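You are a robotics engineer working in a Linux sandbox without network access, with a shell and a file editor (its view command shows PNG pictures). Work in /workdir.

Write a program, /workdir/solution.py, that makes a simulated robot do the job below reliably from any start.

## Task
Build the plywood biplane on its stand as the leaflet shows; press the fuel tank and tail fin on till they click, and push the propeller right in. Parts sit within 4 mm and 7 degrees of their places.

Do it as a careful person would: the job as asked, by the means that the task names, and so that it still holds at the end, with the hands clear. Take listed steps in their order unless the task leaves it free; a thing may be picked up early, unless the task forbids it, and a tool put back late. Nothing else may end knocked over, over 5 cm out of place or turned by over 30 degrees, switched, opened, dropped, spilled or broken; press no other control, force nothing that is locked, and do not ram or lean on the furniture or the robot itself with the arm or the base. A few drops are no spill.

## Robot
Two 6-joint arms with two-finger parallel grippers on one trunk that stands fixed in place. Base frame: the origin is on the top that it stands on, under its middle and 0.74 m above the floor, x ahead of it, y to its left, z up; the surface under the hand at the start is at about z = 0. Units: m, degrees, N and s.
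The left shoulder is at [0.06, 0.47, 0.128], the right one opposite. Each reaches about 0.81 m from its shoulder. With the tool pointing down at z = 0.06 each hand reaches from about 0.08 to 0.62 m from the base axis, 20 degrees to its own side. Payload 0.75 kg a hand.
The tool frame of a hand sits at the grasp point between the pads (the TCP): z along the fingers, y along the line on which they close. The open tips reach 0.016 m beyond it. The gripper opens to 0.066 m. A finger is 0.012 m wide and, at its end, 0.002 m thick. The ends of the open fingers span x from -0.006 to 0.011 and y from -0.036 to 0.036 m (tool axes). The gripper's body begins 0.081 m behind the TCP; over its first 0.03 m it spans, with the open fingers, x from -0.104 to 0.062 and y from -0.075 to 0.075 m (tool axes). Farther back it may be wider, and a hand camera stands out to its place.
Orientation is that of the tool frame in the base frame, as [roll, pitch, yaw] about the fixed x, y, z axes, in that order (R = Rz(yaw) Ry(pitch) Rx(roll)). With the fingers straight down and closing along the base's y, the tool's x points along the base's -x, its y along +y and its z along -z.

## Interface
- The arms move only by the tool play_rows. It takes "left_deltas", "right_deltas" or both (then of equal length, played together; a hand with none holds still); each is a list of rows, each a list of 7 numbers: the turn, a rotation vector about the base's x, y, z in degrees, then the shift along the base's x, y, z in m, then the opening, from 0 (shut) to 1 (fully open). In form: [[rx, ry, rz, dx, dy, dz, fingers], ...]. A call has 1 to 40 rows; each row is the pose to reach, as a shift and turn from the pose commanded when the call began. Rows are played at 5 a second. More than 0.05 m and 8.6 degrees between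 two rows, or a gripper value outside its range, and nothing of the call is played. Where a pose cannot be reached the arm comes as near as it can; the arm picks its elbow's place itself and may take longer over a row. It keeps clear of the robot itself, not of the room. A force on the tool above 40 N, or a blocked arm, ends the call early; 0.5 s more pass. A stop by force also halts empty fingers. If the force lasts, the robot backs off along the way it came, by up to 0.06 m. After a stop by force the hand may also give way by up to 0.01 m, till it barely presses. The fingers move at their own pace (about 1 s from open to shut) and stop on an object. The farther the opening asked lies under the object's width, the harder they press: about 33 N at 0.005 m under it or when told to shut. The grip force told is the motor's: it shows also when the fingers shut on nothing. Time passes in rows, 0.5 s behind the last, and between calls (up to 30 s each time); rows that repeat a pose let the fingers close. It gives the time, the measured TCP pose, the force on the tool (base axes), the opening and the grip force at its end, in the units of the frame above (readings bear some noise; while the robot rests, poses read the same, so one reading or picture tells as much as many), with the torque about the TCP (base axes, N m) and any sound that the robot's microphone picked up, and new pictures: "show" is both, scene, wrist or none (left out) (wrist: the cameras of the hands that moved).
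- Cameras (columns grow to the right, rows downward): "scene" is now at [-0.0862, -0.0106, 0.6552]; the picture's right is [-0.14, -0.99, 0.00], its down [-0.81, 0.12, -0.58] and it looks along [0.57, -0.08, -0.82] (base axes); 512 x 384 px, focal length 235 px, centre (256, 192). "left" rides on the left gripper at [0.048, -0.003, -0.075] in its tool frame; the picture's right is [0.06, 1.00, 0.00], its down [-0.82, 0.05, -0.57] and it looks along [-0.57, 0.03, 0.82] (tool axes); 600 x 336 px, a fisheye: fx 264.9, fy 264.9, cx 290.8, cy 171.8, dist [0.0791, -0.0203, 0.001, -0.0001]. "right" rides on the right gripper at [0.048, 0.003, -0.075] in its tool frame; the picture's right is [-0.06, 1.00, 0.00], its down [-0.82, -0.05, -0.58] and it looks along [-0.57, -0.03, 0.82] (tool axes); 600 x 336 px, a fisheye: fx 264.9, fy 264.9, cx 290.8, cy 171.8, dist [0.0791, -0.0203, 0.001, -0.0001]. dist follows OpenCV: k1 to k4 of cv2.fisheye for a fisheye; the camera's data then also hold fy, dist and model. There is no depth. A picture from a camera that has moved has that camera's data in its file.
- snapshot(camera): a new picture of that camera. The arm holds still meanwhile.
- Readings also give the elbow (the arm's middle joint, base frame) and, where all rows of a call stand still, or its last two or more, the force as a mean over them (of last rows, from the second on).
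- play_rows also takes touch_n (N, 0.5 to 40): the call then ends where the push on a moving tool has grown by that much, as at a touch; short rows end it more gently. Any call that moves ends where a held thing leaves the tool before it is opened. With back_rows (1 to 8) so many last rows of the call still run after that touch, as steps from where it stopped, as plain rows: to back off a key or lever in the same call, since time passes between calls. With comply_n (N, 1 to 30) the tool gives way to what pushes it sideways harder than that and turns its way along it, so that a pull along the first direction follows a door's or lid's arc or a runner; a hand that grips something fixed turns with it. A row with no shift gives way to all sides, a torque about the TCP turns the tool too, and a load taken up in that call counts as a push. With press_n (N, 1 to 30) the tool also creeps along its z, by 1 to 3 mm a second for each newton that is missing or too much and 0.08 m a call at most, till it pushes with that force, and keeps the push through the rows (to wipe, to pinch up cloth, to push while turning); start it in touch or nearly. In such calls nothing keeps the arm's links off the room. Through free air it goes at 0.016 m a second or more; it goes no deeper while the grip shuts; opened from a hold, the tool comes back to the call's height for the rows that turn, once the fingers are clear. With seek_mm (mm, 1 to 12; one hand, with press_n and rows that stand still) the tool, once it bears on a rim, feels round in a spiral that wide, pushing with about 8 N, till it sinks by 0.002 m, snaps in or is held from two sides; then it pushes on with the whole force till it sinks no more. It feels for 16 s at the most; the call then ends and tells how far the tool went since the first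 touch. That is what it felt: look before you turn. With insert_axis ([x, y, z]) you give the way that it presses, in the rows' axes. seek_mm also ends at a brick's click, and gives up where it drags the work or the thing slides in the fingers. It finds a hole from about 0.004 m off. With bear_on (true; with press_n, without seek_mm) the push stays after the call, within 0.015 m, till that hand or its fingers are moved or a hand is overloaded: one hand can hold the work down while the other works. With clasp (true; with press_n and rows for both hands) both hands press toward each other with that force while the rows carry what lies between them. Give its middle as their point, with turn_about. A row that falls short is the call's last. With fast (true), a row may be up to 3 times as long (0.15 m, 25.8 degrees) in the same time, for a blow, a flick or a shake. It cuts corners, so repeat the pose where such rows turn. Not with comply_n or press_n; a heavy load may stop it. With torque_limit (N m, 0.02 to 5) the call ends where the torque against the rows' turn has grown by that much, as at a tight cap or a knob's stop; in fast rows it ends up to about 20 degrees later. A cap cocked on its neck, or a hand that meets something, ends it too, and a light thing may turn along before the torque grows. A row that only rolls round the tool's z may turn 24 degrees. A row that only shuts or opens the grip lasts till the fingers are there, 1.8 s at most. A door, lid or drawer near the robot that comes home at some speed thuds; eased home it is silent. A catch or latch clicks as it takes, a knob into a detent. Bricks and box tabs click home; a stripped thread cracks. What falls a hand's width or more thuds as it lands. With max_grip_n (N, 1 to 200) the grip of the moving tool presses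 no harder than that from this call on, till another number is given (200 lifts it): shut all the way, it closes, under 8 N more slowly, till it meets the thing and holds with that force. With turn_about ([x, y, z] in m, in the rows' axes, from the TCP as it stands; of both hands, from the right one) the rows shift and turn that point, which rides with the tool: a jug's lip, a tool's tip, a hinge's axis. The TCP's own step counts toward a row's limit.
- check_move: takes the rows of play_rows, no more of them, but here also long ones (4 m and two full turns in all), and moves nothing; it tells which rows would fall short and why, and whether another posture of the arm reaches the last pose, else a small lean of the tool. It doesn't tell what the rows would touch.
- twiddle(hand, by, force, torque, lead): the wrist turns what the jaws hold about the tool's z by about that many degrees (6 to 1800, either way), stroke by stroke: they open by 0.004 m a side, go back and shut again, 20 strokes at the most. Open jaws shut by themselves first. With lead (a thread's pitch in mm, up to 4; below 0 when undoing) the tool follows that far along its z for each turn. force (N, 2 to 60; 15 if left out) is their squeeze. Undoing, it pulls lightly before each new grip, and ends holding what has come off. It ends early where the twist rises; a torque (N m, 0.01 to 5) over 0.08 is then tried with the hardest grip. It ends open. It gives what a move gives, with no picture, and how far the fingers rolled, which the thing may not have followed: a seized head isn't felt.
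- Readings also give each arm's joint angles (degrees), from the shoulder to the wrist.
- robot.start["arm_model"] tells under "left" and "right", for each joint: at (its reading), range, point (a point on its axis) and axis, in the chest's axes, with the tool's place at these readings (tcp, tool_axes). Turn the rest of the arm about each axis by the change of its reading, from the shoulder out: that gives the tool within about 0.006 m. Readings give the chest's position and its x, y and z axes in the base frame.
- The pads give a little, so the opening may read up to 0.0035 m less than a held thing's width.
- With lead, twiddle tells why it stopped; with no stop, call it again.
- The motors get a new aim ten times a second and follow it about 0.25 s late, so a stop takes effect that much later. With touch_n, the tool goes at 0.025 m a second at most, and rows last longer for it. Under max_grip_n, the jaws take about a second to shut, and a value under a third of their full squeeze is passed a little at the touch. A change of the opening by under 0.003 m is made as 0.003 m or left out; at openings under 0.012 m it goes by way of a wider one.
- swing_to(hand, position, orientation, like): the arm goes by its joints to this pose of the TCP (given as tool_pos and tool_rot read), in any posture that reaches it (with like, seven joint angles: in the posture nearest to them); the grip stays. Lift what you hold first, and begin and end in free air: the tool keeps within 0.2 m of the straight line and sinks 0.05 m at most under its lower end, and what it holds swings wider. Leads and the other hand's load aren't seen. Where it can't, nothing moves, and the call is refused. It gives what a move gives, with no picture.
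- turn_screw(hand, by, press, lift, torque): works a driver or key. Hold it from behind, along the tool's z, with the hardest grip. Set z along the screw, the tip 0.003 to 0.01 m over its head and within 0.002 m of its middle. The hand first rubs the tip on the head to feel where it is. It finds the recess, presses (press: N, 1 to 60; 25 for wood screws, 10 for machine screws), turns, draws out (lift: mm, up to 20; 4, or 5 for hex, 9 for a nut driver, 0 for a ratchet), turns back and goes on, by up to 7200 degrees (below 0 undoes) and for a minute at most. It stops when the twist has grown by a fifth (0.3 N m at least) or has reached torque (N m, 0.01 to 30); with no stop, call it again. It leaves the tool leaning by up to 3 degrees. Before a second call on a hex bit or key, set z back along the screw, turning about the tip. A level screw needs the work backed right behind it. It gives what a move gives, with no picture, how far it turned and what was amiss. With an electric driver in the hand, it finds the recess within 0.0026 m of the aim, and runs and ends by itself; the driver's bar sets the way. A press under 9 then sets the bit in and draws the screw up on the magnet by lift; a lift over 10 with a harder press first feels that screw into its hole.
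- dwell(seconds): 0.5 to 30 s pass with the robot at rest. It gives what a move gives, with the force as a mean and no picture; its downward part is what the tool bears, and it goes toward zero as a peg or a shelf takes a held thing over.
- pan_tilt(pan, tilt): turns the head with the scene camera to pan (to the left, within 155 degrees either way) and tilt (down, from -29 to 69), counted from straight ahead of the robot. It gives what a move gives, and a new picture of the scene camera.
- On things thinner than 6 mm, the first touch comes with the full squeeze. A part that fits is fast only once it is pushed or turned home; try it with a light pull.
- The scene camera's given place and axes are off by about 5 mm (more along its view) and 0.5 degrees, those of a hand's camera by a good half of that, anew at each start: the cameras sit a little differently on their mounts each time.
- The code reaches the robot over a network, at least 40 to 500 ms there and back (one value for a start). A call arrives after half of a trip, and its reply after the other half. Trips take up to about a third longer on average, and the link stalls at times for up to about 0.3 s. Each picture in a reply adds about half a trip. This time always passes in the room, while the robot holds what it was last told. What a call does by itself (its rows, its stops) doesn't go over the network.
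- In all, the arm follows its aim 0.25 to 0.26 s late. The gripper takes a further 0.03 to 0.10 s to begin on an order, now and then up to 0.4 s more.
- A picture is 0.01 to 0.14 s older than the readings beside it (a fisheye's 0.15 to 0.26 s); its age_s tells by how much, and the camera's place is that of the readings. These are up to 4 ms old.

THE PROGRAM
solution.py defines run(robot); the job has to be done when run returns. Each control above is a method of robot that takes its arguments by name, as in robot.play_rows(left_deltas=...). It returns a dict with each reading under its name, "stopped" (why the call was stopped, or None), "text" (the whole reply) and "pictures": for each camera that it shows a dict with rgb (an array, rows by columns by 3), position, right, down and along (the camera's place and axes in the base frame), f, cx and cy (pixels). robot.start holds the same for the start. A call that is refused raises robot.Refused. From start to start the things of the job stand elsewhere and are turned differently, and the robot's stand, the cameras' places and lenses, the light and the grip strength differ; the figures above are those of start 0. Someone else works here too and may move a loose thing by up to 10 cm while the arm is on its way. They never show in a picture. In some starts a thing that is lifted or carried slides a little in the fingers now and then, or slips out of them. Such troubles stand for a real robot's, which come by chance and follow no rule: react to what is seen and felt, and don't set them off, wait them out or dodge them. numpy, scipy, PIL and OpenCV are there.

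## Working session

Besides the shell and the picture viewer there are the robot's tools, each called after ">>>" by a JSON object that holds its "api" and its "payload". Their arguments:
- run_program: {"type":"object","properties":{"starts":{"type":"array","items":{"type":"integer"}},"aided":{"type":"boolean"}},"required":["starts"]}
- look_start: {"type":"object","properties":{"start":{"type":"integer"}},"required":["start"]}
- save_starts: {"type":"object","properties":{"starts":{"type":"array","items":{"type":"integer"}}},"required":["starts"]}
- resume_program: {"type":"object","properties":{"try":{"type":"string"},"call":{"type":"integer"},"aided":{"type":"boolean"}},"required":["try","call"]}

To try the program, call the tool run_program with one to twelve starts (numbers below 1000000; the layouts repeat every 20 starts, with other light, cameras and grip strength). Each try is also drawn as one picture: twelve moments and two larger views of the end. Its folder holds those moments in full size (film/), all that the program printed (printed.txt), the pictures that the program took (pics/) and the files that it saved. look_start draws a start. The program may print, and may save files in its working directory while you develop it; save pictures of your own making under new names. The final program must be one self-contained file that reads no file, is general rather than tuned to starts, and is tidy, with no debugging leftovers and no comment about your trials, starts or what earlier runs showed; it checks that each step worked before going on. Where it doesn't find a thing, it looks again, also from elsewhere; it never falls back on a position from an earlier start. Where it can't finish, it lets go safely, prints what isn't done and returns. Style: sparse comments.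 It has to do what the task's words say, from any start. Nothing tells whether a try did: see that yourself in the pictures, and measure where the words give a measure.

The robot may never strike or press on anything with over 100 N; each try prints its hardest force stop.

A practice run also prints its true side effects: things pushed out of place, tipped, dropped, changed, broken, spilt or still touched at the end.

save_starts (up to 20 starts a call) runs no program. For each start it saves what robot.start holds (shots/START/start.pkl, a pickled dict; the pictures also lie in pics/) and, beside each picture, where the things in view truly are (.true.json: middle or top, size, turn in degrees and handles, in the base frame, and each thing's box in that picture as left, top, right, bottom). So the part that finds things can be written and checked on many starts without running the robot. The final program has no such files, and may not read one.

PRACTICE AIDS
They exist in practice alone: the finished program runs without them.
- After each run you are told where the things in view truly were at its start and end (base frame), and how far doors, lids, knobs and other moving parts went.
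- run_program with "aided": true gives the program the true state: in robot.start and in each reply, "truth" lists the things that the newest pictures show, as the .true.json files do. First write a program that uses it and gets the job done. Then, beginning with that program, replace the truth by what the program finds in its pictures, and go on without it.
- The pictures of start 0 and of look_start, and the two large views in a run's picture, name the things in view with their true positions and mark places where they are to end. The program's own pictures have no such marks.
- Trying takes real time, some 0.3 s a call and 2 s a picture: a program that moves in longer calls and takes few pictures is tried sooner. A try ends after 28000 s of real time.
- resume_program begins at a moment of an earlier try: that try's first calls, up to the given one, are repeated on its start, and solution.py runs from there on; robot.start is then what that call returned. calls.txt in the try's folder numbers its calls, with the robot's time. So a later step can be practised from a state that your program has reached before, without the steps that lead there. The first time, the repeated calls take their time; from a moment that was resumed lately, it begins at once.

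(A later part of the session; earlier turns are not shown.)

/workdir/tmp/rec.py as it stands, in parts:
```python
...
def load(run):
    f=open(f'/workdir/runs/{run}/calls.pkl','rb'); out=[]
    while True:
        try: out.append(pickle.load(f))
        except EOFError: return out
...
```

View /workdir/tmp/o.png

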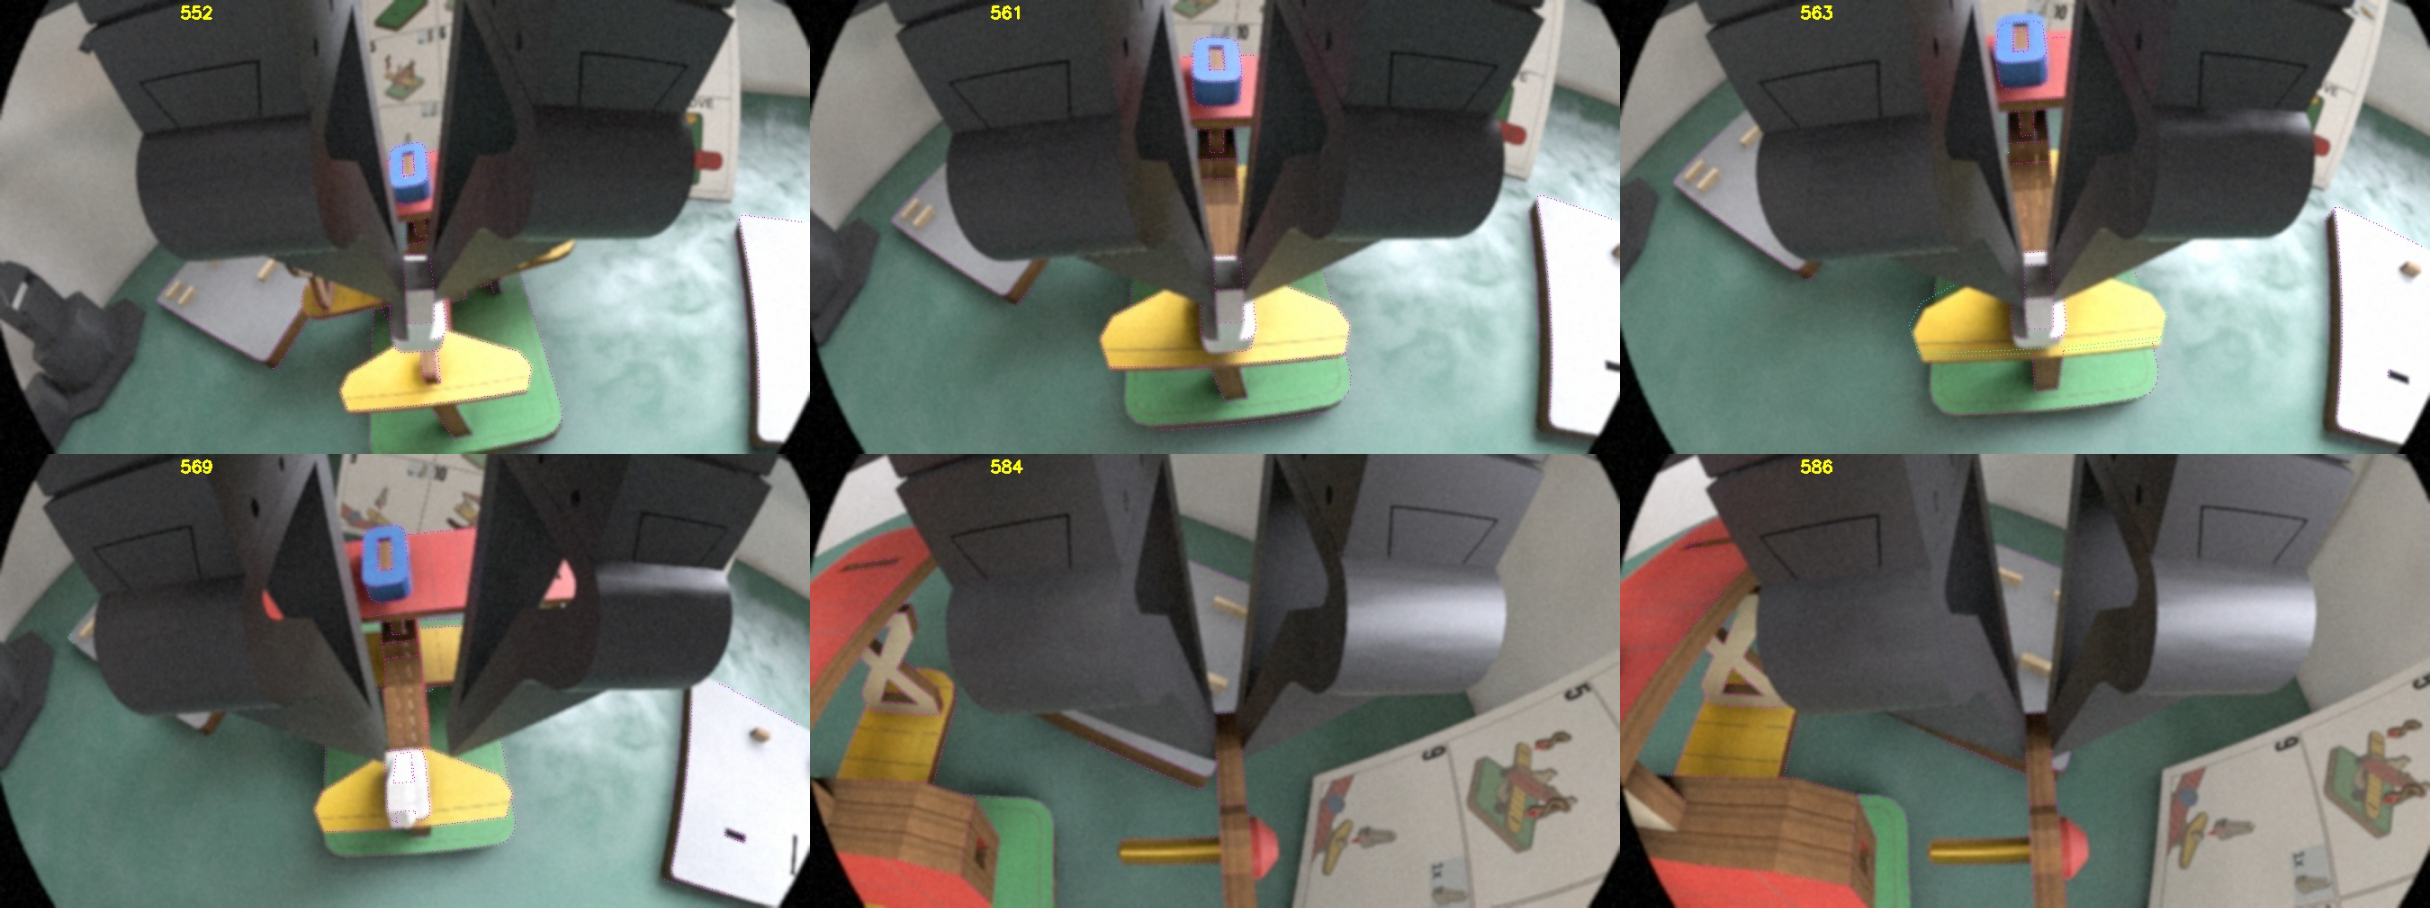

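```bash
cd /workdir; export OMP_NUM_THREADS=1; python3 tmp/v.py 040_start200 524 536 572 575 582 614 c3 s0.9 2>&1 | tail -2; python3 - <<'E'
import pickle
c=pickle.load(open('runs/040_start200/calls.pkl','rb'))
print(type(c),len(c))
for i in range(558,570):
    e=c[i-1] if isinstance(c,list) else c[i]
    print(i, type(e), (list(e.keys()) if isinstance(e,dict) else [type(x) for x in e]))
    break
E
grep -n "'stand'" src/*.py | head; sed -n 1,80p src/c_parts.py
```

```text
<class 'tuple'> 3
src/c_parts.py:46:    'stand': Shape(Prism('z', 1.8, 20, [rounded(124, 184, 14), rect(24.2, SLOT, 0, -26)], 'green'),
src/g_plan.py:29:    'undercarriage': Part((0, -26, 8), 'stand', 12, (0, 0, 0), (24, 6), True, ((0, 0, 71), (X, Y), 0),
src/h_find.py:168:        self.furniture = {name: self.missing(name) for name in ('stand', 'wing board', 'fuselage board', 'leaflet')}
src/h_find.py:234:        for name in ('fuselage board', 'wing board', 'stand'):
src/i_job.py:131:        self.stand, self.done, self.tried, self.attempt = self.furniture['stand'], [], [], 0
from b_geo import *
# ---------------------------------------------------------------- the kit (mm; x along the span, y to the tail, z up)

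def rect(w, h, x=0, y=0):
    return [(x - w / 2, y - h / 2), (x + w / 2, y - h / 2), (x + w / 2, y + h / 2), (x - w / 2, y + h / 2)]


def rounded(w, h, r, y=0, steps=3):
    return [(sx * (w / 2 - r) + r * np.cos(a), y + sy * (h / 2 - r) + r * np.sin(a))
            for k, (sx, sy) in enumerate([(1, 1), (-1, 1), (-1, -1), (1, -1)]) for a in (k + np.arange(steps + 1) / steps) * np.pi / 2]


def disc(r, steps, y):
    return [(r * np.cos(a), y + r * np.sin(a)) for a in np.arange(steps) * 2 * np.pi / steps]


def mirrored(half):
    return half + [(-x, y) for x, y in half[::-1] if x]


def tab(a, b, top):
    return [(a, top - 1.25), (a + 1.25, top), (b - 1.25, top), (b, top - 1.25)]


def block(x, y, z, material='dark'):
    return Hull([(a, b, c) for a in x for b in y for c in z], material)


def wing(span, chord, corner, colour):
    slots = [rect(SLOT, 20), rect(SLOT, 26, 78), rect(SLOT, 26, -78)]
    return Shape(Prism('z', 0, 6, [rounded(span, chord, corner), *slots], colour))


def finger(sign):
    blade = [(x, sign * y, z) for x, y, z in [(-.9, 0, 16), (8.9, 0, 16), (8.9, 2, 16), (-.9, 2, 16),
                                              (-19.6, 5.2, -37), (20.8, 5.2, -37), (20.8, 20.4, -37), (-19.6, 20.4, -37)]]
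    knuckle = [(x, sign * y, z) for x, z in [(-19, -37), (22, -37), (29, -43), (30, -52), (25, -60), (22, -82), (-22, -82), (-26, -58)] for y in (5.5, 24)]
    shape = Shape(Hull(blade, 'dark', quiet=False), Hull(knuckle, 'dark'))
    shape.crease[:] = False
    return shape


SLOT = 6.3
BLADE = [(0, 0), (5, 1.35), (8.3, 4), (22, 2), (38, 5), (42, 10), (38, 15), (22, 18), (8.3, 16), (5, 18.65), (0, 20)]
SHAPES = {
    'stand': Shape(Prism('z', 1.8, 20, [rounded(124, 184, 14), rect(24.2, SLOT, 0, -26)], 'green'),
                   Prism('x', -6, 6, [[(60, 20), (82, 20), (77, 82), (65, 82)]], 'green')),
    'wing board': Shape(Prism('z', 0, 16, [rounded(260, 200, 6)], 'grey'),
                        *[block((x - 4, x + 4), y, (16, 25), 'ply')
                          for xs, y in (((-55, 55), (48, 88)), ((-55, 55), (-23, 13)), ((-92, -52), (-89, -63))) for x in xs]),
    'fuselage board': Shape(Prism('z', 0, 16, [rounded(250, 190, 6), rect(24, 6, -66, -48), rect(6, 26, 16.5, -46), rect(6, 26, 54.5, -46)], 'grey'),
                            Prism('x', 76, 90, [[(-40, 16), (-20, 16), (-20, 50), (-26, 50), (-26, 40), (-34, 40), (-34, 50), (-40, 50)]], 'ply', quiet=True),
                            block((93, 105), (-36, -24), (16, 33), 'ply'), block((-54, -34), (49, 55), (16, 29), 'ply'),
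                            block((45, 61), (44, 60), (16, 33), 'ply')),
    'leaflet': Shape(Prism('x', -210, 210, [[(-96, 0), (96, 0), (70, 265), (60, 265)]], 'white', 'white'), step=15 * MM),
    'undercarriage': Shape(
        Prism('y', -3, 3, [mirrored([(12, 0), (12, 12), (17, 12), (17, 23), (38, 23), (38, 33), (13.4, 46)]), [(-15.4, 31), (15.4, 31), (0, 40.3)]], 'ply'),
        Prism('z', 46, 52, [rounded(30, 36, 3.2, steps=2)], 'ply'),
        Prism('x', -3, 3, [[(-10, 52), *tab(-10, 10, 71), (10, 52)]], 'ply'),
        *[Prism('x', x, x + 6, [disc(15, 20, 28)], 'dark', 'dark') for x in (38, -44)],
        *[Prism('x', x, x + 2, [disc(5, 8, 28)], 'red', quiet=True) for x in (44, -46)]),
    'lower wing': wing(204, 42, 17, 'yellow'),
    'upper wing': wing(240, 48, 20.5, 'red'),
    'fuselage': Shape(
        Prism('x', -9.25, 9.25, [[(-83.5, 28.7), (-72.8, 34.7), (-2.9, 34.7), (1.1, 25.7), (17.1, 25.7), (21.1, 32.7), (49.2, 25.7), (83.2, 25.7),
                                  (83.2, 16), (58, 16), (1.5, 0), (-61.5, 0), (-74.8, 2), (-83.5, 9.8)]], 'red'),
        Prism('x', -3, 3, [[(-50.5, 34.7), (-45, 51.9), (-38.9, 51.9), *tab(-38.9, -18.9, 70), (-18.9, 51.9), (-12.8, 51.9), (-7.2, 34.7)]], 'ply'),
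        Prism('x', -3, 3, [[(60.1, 25.7), *tab(60.1, 76.1, 43.7), (76.1, 25.7)]], 'ply')),
    'strut': Shape(Prism('x', -3, 3, [mirrored([(11.8, 0), (13, 1.2), (13, 6), (18, 6), (18, 16.5), (6, 32), (18, 47.5), (18, 58), (13, 58), (13, 62.8), (11.8, 64)]),
                                      [(-10, 51.8), (10, 51.8), (0, 37)], [(-10, 12.2), (10, 12.2), (0, 27)]], 'ply')),
    'tailplane': Shape(Prism('z', 0, 6, [mirrored([(9.2, -17), (40, -1), (44, 7), (40, 17)]), rect(SLOT, 16)], 'yellow')),
    'tank': Shape(Prism('z', 0, 12.8, [rounded(20, 36, 6.5), rect(SLOT, 20)], 'blue', 'blue')),
    'fin': Shape(Prism('z', 0, 12.9, [rounded(16, 28, 3, -1.2, 2), rect(SLOT, 16, 0, -1.2)], 'white', 'white'),
                 Prism('x', -3, 3, [[(-13.9, 12.9), (1.9, 41), (10.9, 42.8), (15.8, 35.8), (12.7, 12.9)]], 'white', 'white')),
    'propeller': Shape(Prism('y', -11.5, -5.5, [mirrored(BLADE)], 'edge'), Prism('y', -5.5, 17, [disc(2.8, 12, 10)], 'brass', 'brass'),
                       Hull([(x, y, z) for r, y in ((8, -11.5), (7, -14), (3, -17.5)) for x, z in disc(r, 10, 10)], 'red')),
}
FINGERS, PAD = (finger(1), finger(-1)), np.array([4, 0, 12]) * MM
PALM = Shape(block((-26, 26), (-76, 76), (-112, -81)), block((-30, 30), (-30, 30), (-200, -112)),
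             block((-105, -26), (-26, 26), (-135, -72)), block((26, 63), (-14, 14), (-95, -76)), step=8 * MM)Traceback (most recent call last):
  File "<stdin>", line 5, in <module>
IndexError: tuple index out of range
```

View /workdir/tmp/o.png

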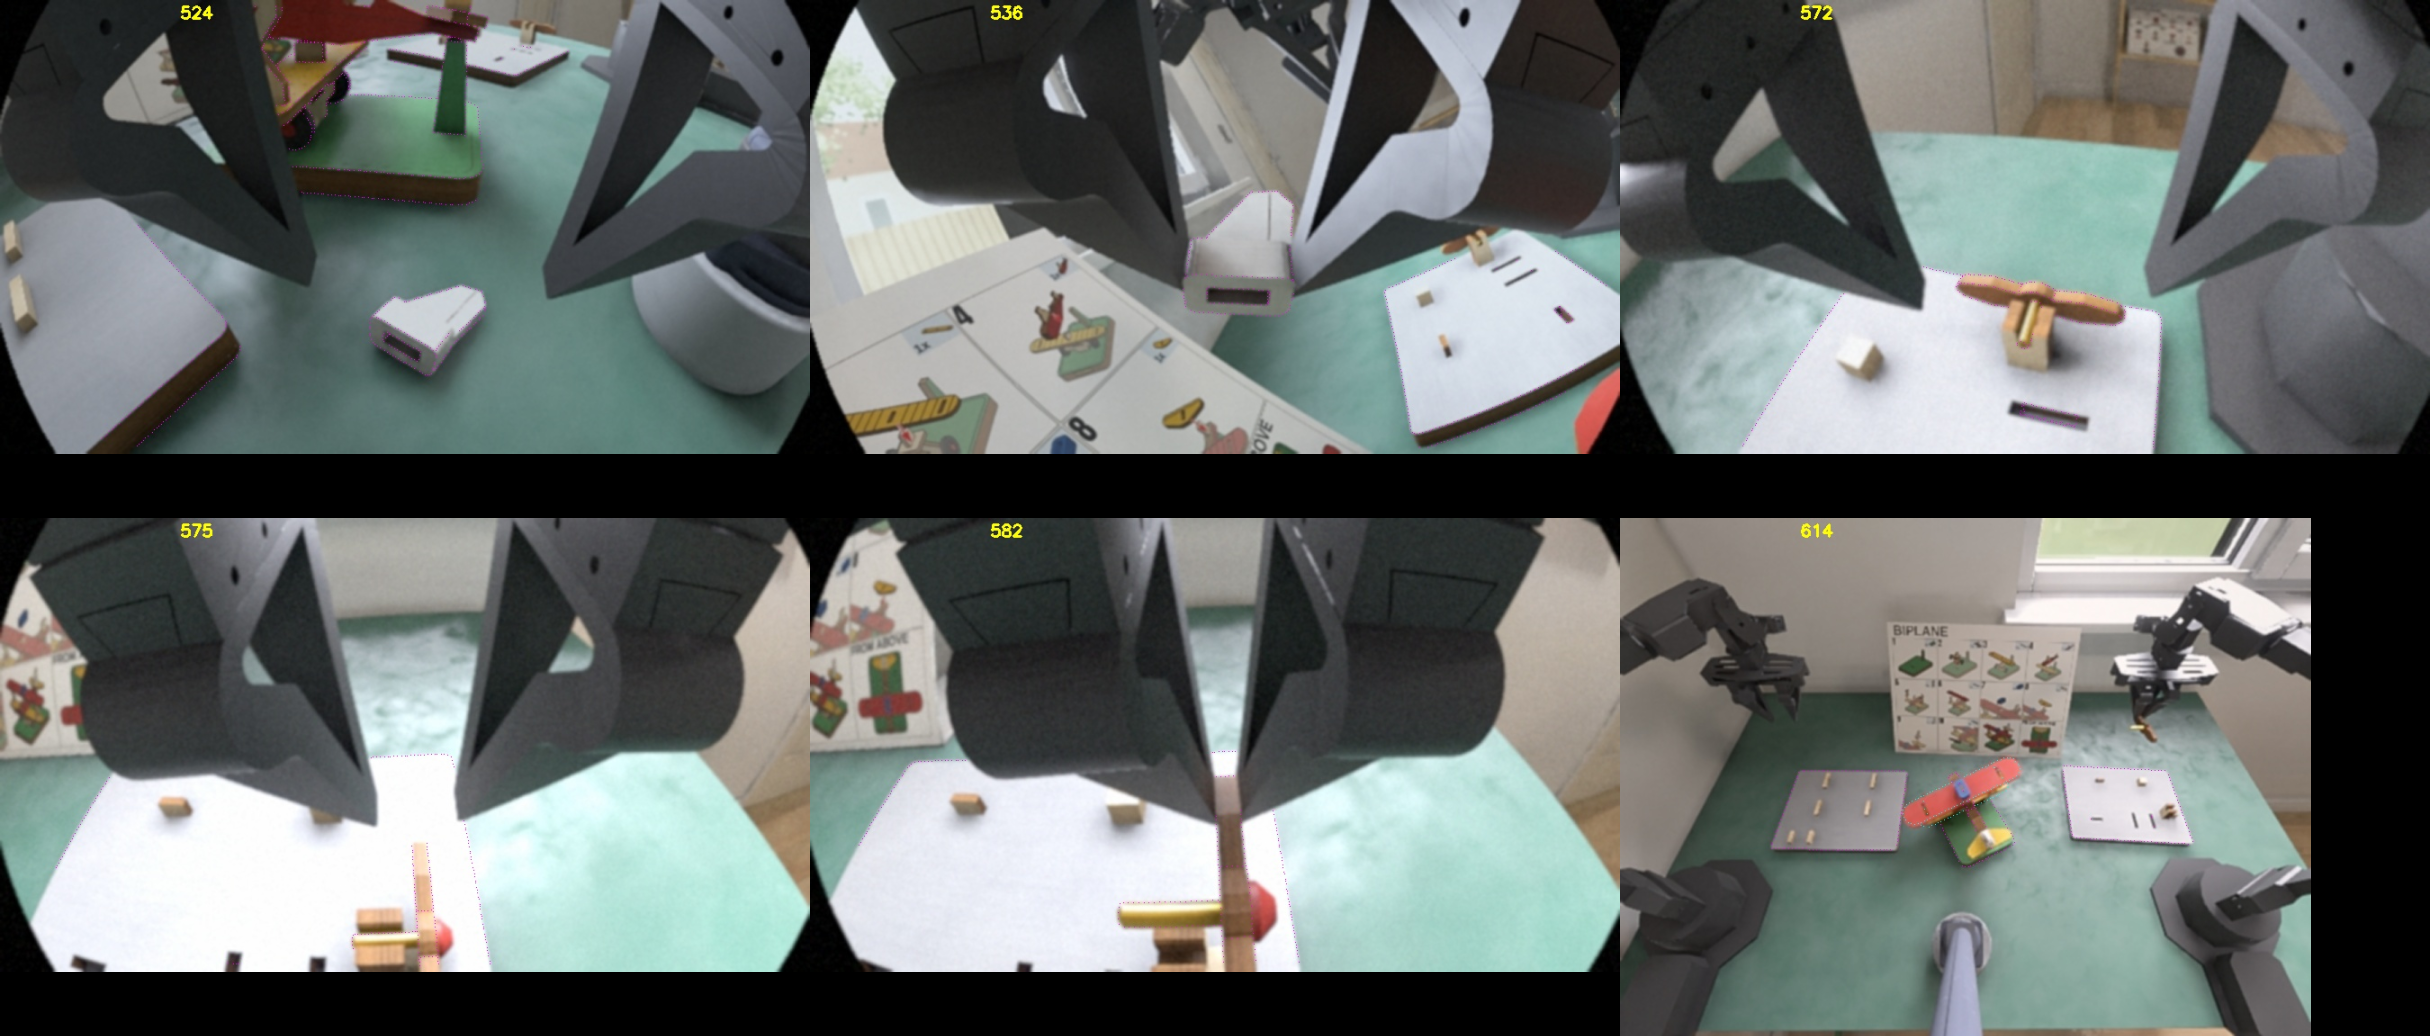

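```bash
cd /workdir; for r in runs/03[4-8]_* runs/040_*; do echo -n "$r "; grep -E 'DONE (fin|tank)' $r/log.txt | sed 's/clicks.*//; s/^[0-9]* DONE//' | tr '\n' ' '; grep -c -E '> (reseat|centre_tail)' $r/log.txt; done | cut -c6-140; cat tmp/devjob.py
```

```text
034_start102 381 0 DONE tank [-0.1 -0.3  1.1  0.1 -0.1  1.1]  498 0 DONE fin [0.8 0.4 1.2 0.4 0.4 0. ]  0
034_start104 287 0 DONE tank [-0.3 -0.1  0.7  0.1 -0.1  1.2]  391 0 DONE fin [ 1.3  0.3  0.8  0.3 -0.  -0.7]  0
034_start105 366 0 DONE tank [ 0.2 -0.2  0.9  0.6  0.4  0.1]  467 0 DONE fin [ 4.8 -0.3  1.1  0.1  0.1 -2.5]  0
034_start107 293 0 DONE tank [-0.6 -0.5  0.5 -0.  -0.1  0. ]  369 0 DONE fin [-3.6 -0.8  0.8  0.3 -0.3  1.5]  0
034_start109 307 0 DONE tank [ 0.4 -0.7  0.9  0.1 -0.1  0. ]  408 0 DONE fin [-0.3 -0.5  0.9  0.2  0.3  0.9]  0
034_start112 269 0 DONE tank [ 0.1 -0.4  0.8  0.4  0.2 -1.2]  351 0 DONE fin [ 3.4 -0.7  1.   0.3  0.8 -1.2]  0
034_start80 307 0 DONE tank [ 0.2 -0.1  0.9 -0.1 -0.1 -0. ]  376 0 DONE fin [ 4.1 -0.4  0.8  0.3  0.  -2.1]  0
034_start81 328 0 DONE tank [ 0.2  0.2  0.6  0.3 -0.3 -0.6]  393 0 DONE fin [ 4.   0.1  0.6  0.   0.3 -2.1]  0
034_start83 318 0 DONE tank [ 0.1 -0.3  0.9  0.1 -0.3  0.4]  397 0 DONE fin [ 0.2  0.5  1.1  0.2 -0.1 -0.1]  0
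034_start86 312 0 DONE tank [ 0.4 -0.   0.8  0.2 -0.5 -0.1]  399 0 DONE fin [ 4.3 -0.4  1.   0.5  0.3 -2. ]  0
034_start94 287 0 DONE tank [ 0.2 -0.2  0.7 -0.2  0.2  0.3]  473 0 DONE fin [ 5.4 -0.3  0.9  0.1  0.6 -2.1]  1
034_start99 323 0 DONE tank [-0.4 -0.5  0.8 -0.1 -0.2  0.6]  444 0 DONE fin [-4.  -1.1  2.4  0.6 -0.2  2.3]  1
035_start120 0
035_start121 276 0 DONE tank [ 0.  -0.4  0.8  0.4 -0.2  0.5]  357 0 DONE fin [ 3.8 -0.2  1.7  0.3  0.7 -1.7]  0
035_start122 336 0 DONE tank [-0.  -0.5  1.   0.   0.1 -0.8]  407 0 DONE fin [-3.3  0.6  1.4  0.2  0.1  2. ]  0
035_start123 335 0 DONE tank [ 0.  -0.1  1.  -0.4 -0.1 -0.9]  420 0 DONE fin [-0.3  0.4  1.   0.1 -0.2  0.3]  0
035_start125 294 0 DONE tank [-0.1 -0.3  0.3  0.3  0.2  0.2]  413 0 DONE fin [ 4.2 -0.5  1.3  0.1 -1.6 -2. ]  0
035_start126 301 0 DONE tank [-0.3 -0.4  0.8 -0.4  0.1  0.8]  390 0 DONE fin [ 0.7  0.   0.9  0.1 -0.2 -0.5]  1
035_start127 262 0 DONE tank [ 0.3  0.   0.3 -0.1 -0.2 -0.4]  346 0 DONE fin [ 3.8 -0.2  1.2  0.3 -0.2 -2.2]  0
035_start128 298 0 DONE tank [-0.4  0.   0.6  0.6 -0.3  0. ]  396 0 DONE fin [ 1.4 -0.7  0.6  0.2 -0.2 -0.9]  0
035_start130 281 0 DONE tank [-0.3 -0.   0.9  0.2 -0.1 -0. ]  385 0 DONE fin [-4.  -0.4  0.7  0.3 -0.2  2.5]  1
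035_start134 263 0 DONE tank [ 0.6 -0.1  0.4 -0.5  0.2 -0. ]  451 0 DONE fin [-3.  -0.5  1.6 -1.1 -1.   1.3]  0
035_start135 346 0 DONE tank [-0.3 -0.8  0.9 -0.1  0.2  0.6]  453 0 DONE fin [ 1.4  0.9  1.1  0.2 -0.3 -0.9]  0
035_start139 293 0 DONE tank [ 0.  -0.4  0.9 -0.5 -0.  -0.3]  381 0 DONE fin [ 2.7 -0.2  1.5  0.2 -0.1 -2. ]  1
036_start120 365 0 DONE tank [-0.9 -1.3  0.8  0.3 -0.2 -0.1]  432 0 DONE fin [ 3.3 -0.7  1.2  0.6  0.1 -1.9]  0
036_start134 295 0 DONE tank [ 0.5  0.1  0.2 -0.5  0.   0.4]  378 0 DONE fin [ 3.4 -0.2  0.9  0.1 -0.1 -1.9]  0
036_start141 305 0 DONE tank [ 0.4  0.1  0.5  0.5 -0.3  0.1]  390 0 DONE fin [-8.9  2.1 -0.5 -2.1 -3.3  2.6]  1
036_start143 298 0 DONE tank [ 0.6 -0.1  0.8 -0.1 -0.3 -0.7]  379 0 DONE fin [ 3.4 -0.1  0.8  0.2  0.1 -1.9]  0
036_start149 0
036_start151 268 0 DONE tank [-0.1  0.3  0.6 -0.3 -0.2 -0.4]  345 0 DONE fin [ 2.2 -0.5  0.8  0.1  0.2 -1.2]  1
036_start153 359 0 DONE tank [-0.7 -0.1  0.8 -0.1 -0.1 -0.6]  443 0 DONE fin [-3.7 -0.5  1.4  0.4  0.1  2.4]  0
036_start155 300 0 DONE tank [-0.5 -0.9  1.3 -0.4 -0.   0.4]  410 0 DONE fin [ 2.9  0.3  1.7  0.4 -0.7 -2. ]  1
036_start156 343 722 DONE tank [ 5.9  8.3  0.1 -5.2  3.9  0.3]  473 0 DONE fin [ 0.7 -0.8  1.1  0.5  0.1 -0. ]  0
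036_start157 284 0 DONE tank [-0.1  0.1  1.1 -0.2 -0.1  0.8]  375 0 DONE fin [ 0.2  0.6  0.7 -0.1 -0.  -0.1]  0
036_start158 311 0 DONE tank [ 0.1 -1.   0.4  0.2  0.2  0.3]  396 0 DONE fin [ 3.5  0.2  0.9  0.3 -0.1 -2.1]  0
036_start159 306 0 DONE tank [ 0.1 -0.1  0.9 -0.6 -0.2  0.6]  392 0 DONE fin [ 4.7  0.   1.2  0.2  0.  -2.7]  0
037_start160 288 0 DONE tank [-0.6 -0.1  0.7  0.2  0.1  0.4]  360 0 DONE fin [ 2.3 -0.3  1.2  0.3 -0.2 -1.4]  0
037_start161 349 0 DONE tank [ 0.2 -0.7  0.7  0.4  0.1 -1.1]  422 0 DONE fin [-4.   0.3  1.5  0.3  0.6  2.8]  1
037_start163 325 0 DONE tank [-0.2 -0.   1.1  0.  -0.1  0.3]  417 0 DONE fin [ 2.5  0.1  1.8 -0.1  0.2 -1.3]  0
037_start166 343 0 DONE tank [-0.5 -0.2  0.9 -0.   0.  -0.1]  463 0 DONE fin [ 3.7  0.2  0.7  0.2 -0.2 -2.1]  1
037_start169 297 0 DONE tank [ 0.3 -0.5  0.4  0.2  0.2 -0.5]  397 0 DONE fin [-1.6 -0.4  1.1  0.2 -0.1  1.2]  0
037_start172 273 0 DONE tank [-0.6 -0.4  0.8  0.9  1.4  0.2]  338 0 DONE fin [ 2.5 -0.9  1.   0.2  0.5 -0.8]  0
037_start174 267 0 DONE tank [ 0.5 -0.4  0.5 -0.1 -0.  -0.4]  332 0 DONE fin [ 1.8 -0.8  1.   0.1  0.6 -0.4]  0
037_start175 306 0 DONE tank [-0.2 -0.7  0.8  0.2 -0.1 -0.4]  407 0 DONE fin [-5.2 -0.4  0.5  0.  -0.1  2.5]  1
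037_start177 294 0 DONE tank [ 0.2 -0.7  1.2 -1.1 -0.2  0.3]  365 780 DONE fin [-2.5 -0.4  0.1  0.3 -1.9 -0.3]  0
037_start179 293 0 DONE tank [ 0.4 -0.   0.8 -0.3 -0.1  0.5]  379 0 DONE fin [ 0.9  0.3  0.9  0.  -0.1 -0.6]  0
037_start180 323 0 DONE tank [-0.1 -0.3  0.5 -0.  -0.2 -1. ]  394 0 DONE fin [ 2.1 -0.5  1.   0.4  0.  -1.1]  0
037_start189 311 0 DONE tank [ 0.5 -0.3  0.7  0.2  0.  -0.4]  413 0 DONE fin [ 2.  -0.2  1.1  0.2  0.1 -1. ]  0
038_start181 280 0 DONE tank [ 0.   0.2  0.5  0.2 -0.2 -1.1]  365 0 DONE fin [-5.  -0.2  0.8  0.  -0.3  2.6]  0
038_start182 281 0 DONE tank [-0.5 -0.3  1.   0.6 -0.4 -1.1]  0
038_start184 289 0 DONE tank [-0.4 -0.6  0.5 -0.  -0.5  0.1]  389 0 DONE fin [ 4.  -0.2  0.9  0.3 -0.  -2.5]  1
038_start185 311 0 DONE tank [ 0.2 -0.2  0.3 -0.1  0.4  0.8]  415 0 DONE fin [ 3.8  0.1  1.3  0.3  0.2 -1.7]  0
038_start186 332 0 DONE tank [-0.8 -0.2  0.2  0.2 -0.7  0.6]  416 0 DONE fin [ 2.2 -0.7  1.3  0.9  0.4 -0.4]  0
038_start187 273 0 DONE tank [ 0.1 -0.3  0.4  0.1 -0.1 -0.1]  356 0 DONE fin [ 0.6  0.1  1.5  0.2  0.  -0.8]  0
038_start188 322 0 DONE tank [-0.6 -0.6  0.5  0.5 -0.1  0.2]  438 0 DONE fin [ 4.1 -0.8  0.9  1.2  0.4 -1.6]  0
038_start190 269 0 DONE tank [-0.4 -0.3  1.1 -0.4  0.8 -0.3]  368 0 DONE fin [-2.5 -0.3  0.7  0.3 -0.2  1.2]  0
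038_start191 286 0 DONE tank [-0.2  0.1  0.8  0.1  0.2  0.1]  361 0 DONE fin [ 3.  -0.   0.5  0.   0.7 -1. ]  0
038_start193 326 0 DONE tank [ 0.7  0.3  1.1 -0.1  0.2  0.3]  413 0 DONE fin [ 3.2 -0.2  1.   0.4  0.1 -1.4]  0
038_start196 280 0 DONE tank [ 0.1  0.   0.8  0.1 -0.1  0.2]  423 0 DONE fin [ 2.  -0.1  0.8  0.4  0.2 -0.9]  1
038_start198 357 0 DONE tank [-0.  -0.5  0.4  0.3 -0.  -0.1]  440 0 DONE fin [ 2.1  0.1  0.9  0.4 -0.  -1. ]  1
040_start200 305 0 DONE tank [-0.4 -1.   0.7  0.4  0.2 -0. ]  569 0 DONE fin [ 6.8  1.   4.4 -6.8  4.4  0.4]  0
040_start202 424 0 DONE tank [-0.  -0.3  1.   0.1  0.2 -1.1]  509 0 DONE fin [ 1.1 -0.   1.3  0.1  0.5 -0. ]  0
040_start203 286 599 DONE tank [ 5.2  5.6  0.4 -2.8  3.5  0.6]  375 0 DONE fin [ 5.   0.3  1.   0.1  0.1 -2.8]  0
040_start204 294 0 DONE tank [-0.1 -0.3  0.5  0.4  0.1  0.2]  384 0 DONE fin [ 3.4  0.4  0.8  0.   0.4 -1.7]  0
040_start205 289 0 DONE tank [ 0.5 -0.5  0.6  0.3  1.  -0. ]  386 0 DONE fin [ 0.1 -0.4  1.3  0.2  0.1  0. ]  0
040_start206 295 0 DONE tank [ 0.6  0.1  0.6  0.  -0.5  0.6]  425 0 DONE fin [ 3.6 -0.3  1.1  0.2 -0.1 -1.7]  0
040_start210 272 0 DONE tank [-0.1  0.3  1.1 -0.3  0.1  0.4]  370 0 DONE fin [ 3.7 -0.3  1.   0.5 -0.1 -2.3]  1
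040_start212 382 0 DONE tank [-0.7 -0.1  2.   3.4  1.9 -0.5]  452 0 DONE fin [ 3.4  0.   1.2  0.2  0.2 -1.8]  1
040_start216 298 0 DONE tank [ 0.  -0.4  0.8  0.6  0.1 -0.4]  428 0 DONE fin [ 3.8 -0.5  1.1  0.7  0.2 -1.9]  0
040_start217 295 0 DONE tank [-0.  -0.9  0.7  0.5  0.4 -0.4]  358 0 DONE fin [ 4.1  0.1 -0.   0.2 -0.7 -2. ]  0
040_start218 297 0 DONE tank [ 0.5 -0.9  0.3  0.5 -0.1  0.3]  380 0 DONE fin [ 2.6  0.3  1.   0.4  0.2 -0.8]  0
040_start219 303 0 DONE tank [-0.4 -0.1  0.9  0.  -0.2  0.6]  406 0 DONE fin [-2.8  0.1  1.4  0.1  0.1  1.5]  1
import sys,os,traceback,time,pickle; sys.path[:0]=['/workdir/src','/workdir/tmp']
from dev import *
import i_job
from i_job import *
from rec import *
LOG=open('log.txt','w',buffering=1); os.makedirs('ov',exist_ok=True)
ST={'n0':0,'rec':None,'cpu':0}
def say(*a):
    r=ST['rec']; print('%d'%(ST['n0']+r.n),'%.0f'%getattr(r,'last',r.start).get('t',0),*a,file=LOG)
def wrap(cls,name,after=None,before=None):
    f=getattr(cls,name)
    def g(*a,**k):
        if before: before(*a,**k)
        r=f(*a,**k)
        if after: after(r,*a,**k)
        return r
    setattr(cls,name,g)
def overlay(pic,rig,focus):
    t=time.process_time(); n=ST['n0']+ST['rec'].n
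    im=draw(pic,rig.world,1.5,things=[t for t in rig.world.things if t.fit is not None or t in focus])
    cv2.putText(im,str(n),(200,20),0,.6,(0,255,255),2); cv2.imwrite('ov/%d.jpg'%n,im); ST['cpu']+=time.process_time()-t
    say('  look',' '.join('%s%s:%.2f/%d'%('*'*(t in focus),t.name[:5],t.fit.support,t.fit.count) for t in rig.world.things if t.fit is not None and (t.fit.count or t in focus)))
wrap(Rig,'look',lambda r,rig,arm,*focus:overlay(r,rig,focus))
wrap(Rig,'look_round',lambda r,rig,*a:overlay(r,rig,()))
def called(r,rig,control,**k):
    e=extra(r) if control!='snapshot' else ''
    if r.get('stopped') or 'heard' in e or 'reach' in e or 'click' in e: say('  !!',control,e[:300])
wrap(Rig,'call',called)
wrap(Finder,'identify',lambda r,s,t,*a,**k:say(' identify',t.name,r,(t.centre()*1e3).round(0),t.pose()[2,:3].round(2)))
wrap(Planner,'plan',lambda r,s,*a:say(' plan',s.thing.name,'%.1f'%r[0],'bold'*(s.rig.boldness>0),[(a.side,round(g.width*1e3),(apply(g.T,PAD)*1e3).round().tolist(),g.T[:3,2].round(1).tolist()) for a,g,_ in r[1] or []]))
wrap(Job,'take',lambda r,s,arm,t,g:say(' took',t.name,'w %.1f'%(arm.width*1e3),(between(g.T,inv(t.T))*[1e3,1e3,1e3,57,57,57]).round(1)))
def fl(r,s,*a):
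    M=inv(s.job.goal(s.thing)@tilted(s.part,s.corner,s.stage[3]))@s.thing.pose()
    say('   stage',s.stage.round(1),'read',s.read.round(1),'seen',r.round(1),'rot',(rotvec(M[:3,:3])/DEG).round(1),'S',(s.job.stand.pose()[:2,3]*1e3).round(1))
wrap(Fitting,'look',fl,lambda s,*a:setattr(s,'read',s.place()))
def err(job,t): 
    M=inv(job.stand.pose()@t.place)@t.pose(); return np.r_[(apply(M,t.shape.mid)-t.shape.mid)*1e3,rotvec(M[:3,:3])/DEG].round(1)
def save(job,tag):
    rob=job.rig.robot; job.rig.robot=None; n=ST['n0']+ST['rec'].n
    pickle.dump((n,job),open('state_%s.pkl'%tag,'wb')); job.rig.robot=rob; say('saved',tag,'call',ST['rec'].n)
def begin(robot,state=None):
    ST['rec']=robot=Rec(robot)
    if state is None: return Job(robot)
    ST['n0'],job=pickle.load(open('/workdir/runs/'+state,'rb')); job.rig.robot=robot
    for t in job.world.things: t.shape=SHAPES.get(t.name)
    job.rig.__dict__.setdefault('rng',np.random.default_rng(0)); job.rig.__dict__.setdefault('clicks',0); job.rig.__dict__.setdefault('boldness',0); job.__dict__.setdefault('tried',[])
    for t in job.parts: t.__dict__.setdefault('clicks',0); t.__dict__.setdefault('stuck',False)
    _,job.lower_wing,job.fuselage,*job.struts,job.upper_wing,job.tank,_,job.fin,job.propeller=job.parts; job.attempt=0
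    job.propeller.place=PARTS['propeller'].place.copy(); job.rig.wall=max(job.rig.wall,.565)
    for a in job.rig.arms:
        a.adrift=True; a.command=a.tool; a.joints=list(robot.start[a.side+'_joint angles'])
    for t in job.done:
        if t.parent is not job.bearer(t): t.attach(job.bearer(t))
    return job
def auto(robot,*states):
    def far(s):
        job=pickle.load(open('/workdir/runs/'+s,'rb'))[1]; return sum(norm(a.tool[:3,3]-robot.start[a.side+'_tool_pos']) for a in job.rig.arms)
    return begin(robot,min(states,key=far))
def resumed(robot,run,k,n,step=None):
    """State k of a run, replayed up to its call n; then the real robot takes over."""
    R=Replay(run); job=begin(R,'%s/state_%s.pkl'%(run,k)); R.n=ST['n0']; R.C=R.C[:n+1]; F={}
    wrap(Fitting,'__init__',lambda r,s,*a:F.update(f=s))
    cmd={}
    wrap(Rig,'play',lambda r,rig,arm,*a,**k:cmd.update({arm:arm.command}))
    try: (step or (lambda j:j.fit(j.parts[k])))(job)
    except End: pass
    ST['n0']=n; ST['rec']=job.rig.robot=Rec(robot); return job,F.get('f')
def side_view(rig,b,point,azs,dists=(.16,.19,.22),elevs=(10,20,30)):
    obst=rig.world.bodies(b); C=[]
    for az,roll,up,elev,dist in itertools.product(azs,(0,180),(-15,0,15),elevs,dists):
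        d=rz(az*DEG)@ry(elev*DEG)@X; d2=rz(az*DEG)@ry((elev+up)*DEG)@X; right=unit(np.cross(d2,Z)); R=np.c_[right,np.cross(d2,right),d2]@rz(roll*DEG)
        Tt=pose(R,point-d*dist)@inv(b.camera.T); q=ik(b.side,Tt)
        if reachable(q) and rig.room(b,q,obst,.03,partner=rig.other(b).q)>.014: C.append((.2*abs(q[3])+.2*abs(q[5])+abs(up)*.01+elev*.03+dist*20,(az,elev,dist),Tt))
    c=min(C,key=lambda c:c[0]); rig.travel(b,c[2]); return c[1]
def tru(job,names=('lower wing','fuselage','wing strut','upper wing')):
    T=ST['rec'].truth or []
    return ' '.join('%s z%s t%d'%(t['name'][:3],[round(z*1e3) for z in t['foot_top_z']],t['tilt']) for n in names for t in T if t['name']==n)
def errs(job,P): return ' '.join('%s%s'%(p.name[:2],err(job,p)[[0,2,4,5]]) for p in P)
def named(cls,name):
    wrap(cls,name,before=lambda s,*a,**k:say(' >',name,*[getattr(x,'name',x) for x in a]))
for n in('recover','put_down','press','search','look_over','move_aside','drag','centre_tail','reseat'): named(Job,n)
wrap(Fitting,'withdraw',lambda r,s:say(' > withdraw',s.thing.name,'' if r else 'STUCK'))
wrap(Job,'audit',lambda r,s,t:say(' audit' if t in s.done else ' > AUDIT FAILED',t.name,err(s,t)))
wrap(Finder,'inspect',lambda r,s,t,*a,**k:t is s.stand and len(s.done)==10 and say('  offsets',' '.join('%s%s'%(p.name[:2],(s.offset(p)*1e3).round(1)) for p in s.done[4:])))
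wrap(Job,'misfit',lambda r,s,t:ST.update(mis=r))
wrap(Finder,'inspect',lambda r,s,t,*a,**k:t.name in PARTS and t.parent is s.bearer(t) and say('   misfit',t.name,(np.array(s.misfit(t))*[1e3,1e3,57,57]).round(1)))
_T=Trouble.__init__
def _ti(s,*a): Exception.__init__(s,*a); ST['rec'] and say(' TROUBLE',*a)
Trouble.__init__=_ti
wrap(Job,'fit',lambda r,s,t:(say('DONE',t.name,err(s,t),'clicks',s.rig.clicks),save(s,len(s.done))))
def stop(r,s,t):
    if ST['last']<10 and len(s.done)>=ST['last']: raise End
wrap(Job,'fit',stop); ST['last']=10
def main(job,first=0,last=10):
    i_job.print=lambda *a:isinstance(a[0],Trouble) or say(' TROUBLE other',traceback.format_exc()[-700:])
    try:
        if not job.done and not ST['n0']: job.persist(lambda _:job.survey(),job.parts[0],3); ST['S0']=job.stand.pose(); save(job,0)
        ST["last"]=last; job.build()
    except End: pass
    except Exception: say(traceback.format_exc()); print(traceback.format_exc()[-200:])
    job.wind_up()
    say('END',len(job.done),' '.join('%s%s'%(p.name[:2],err(job,p)[:3]) for p in job.done))
    say('cpu',time.process_time(),ST['cpu']); print('done',len(job.done))
```

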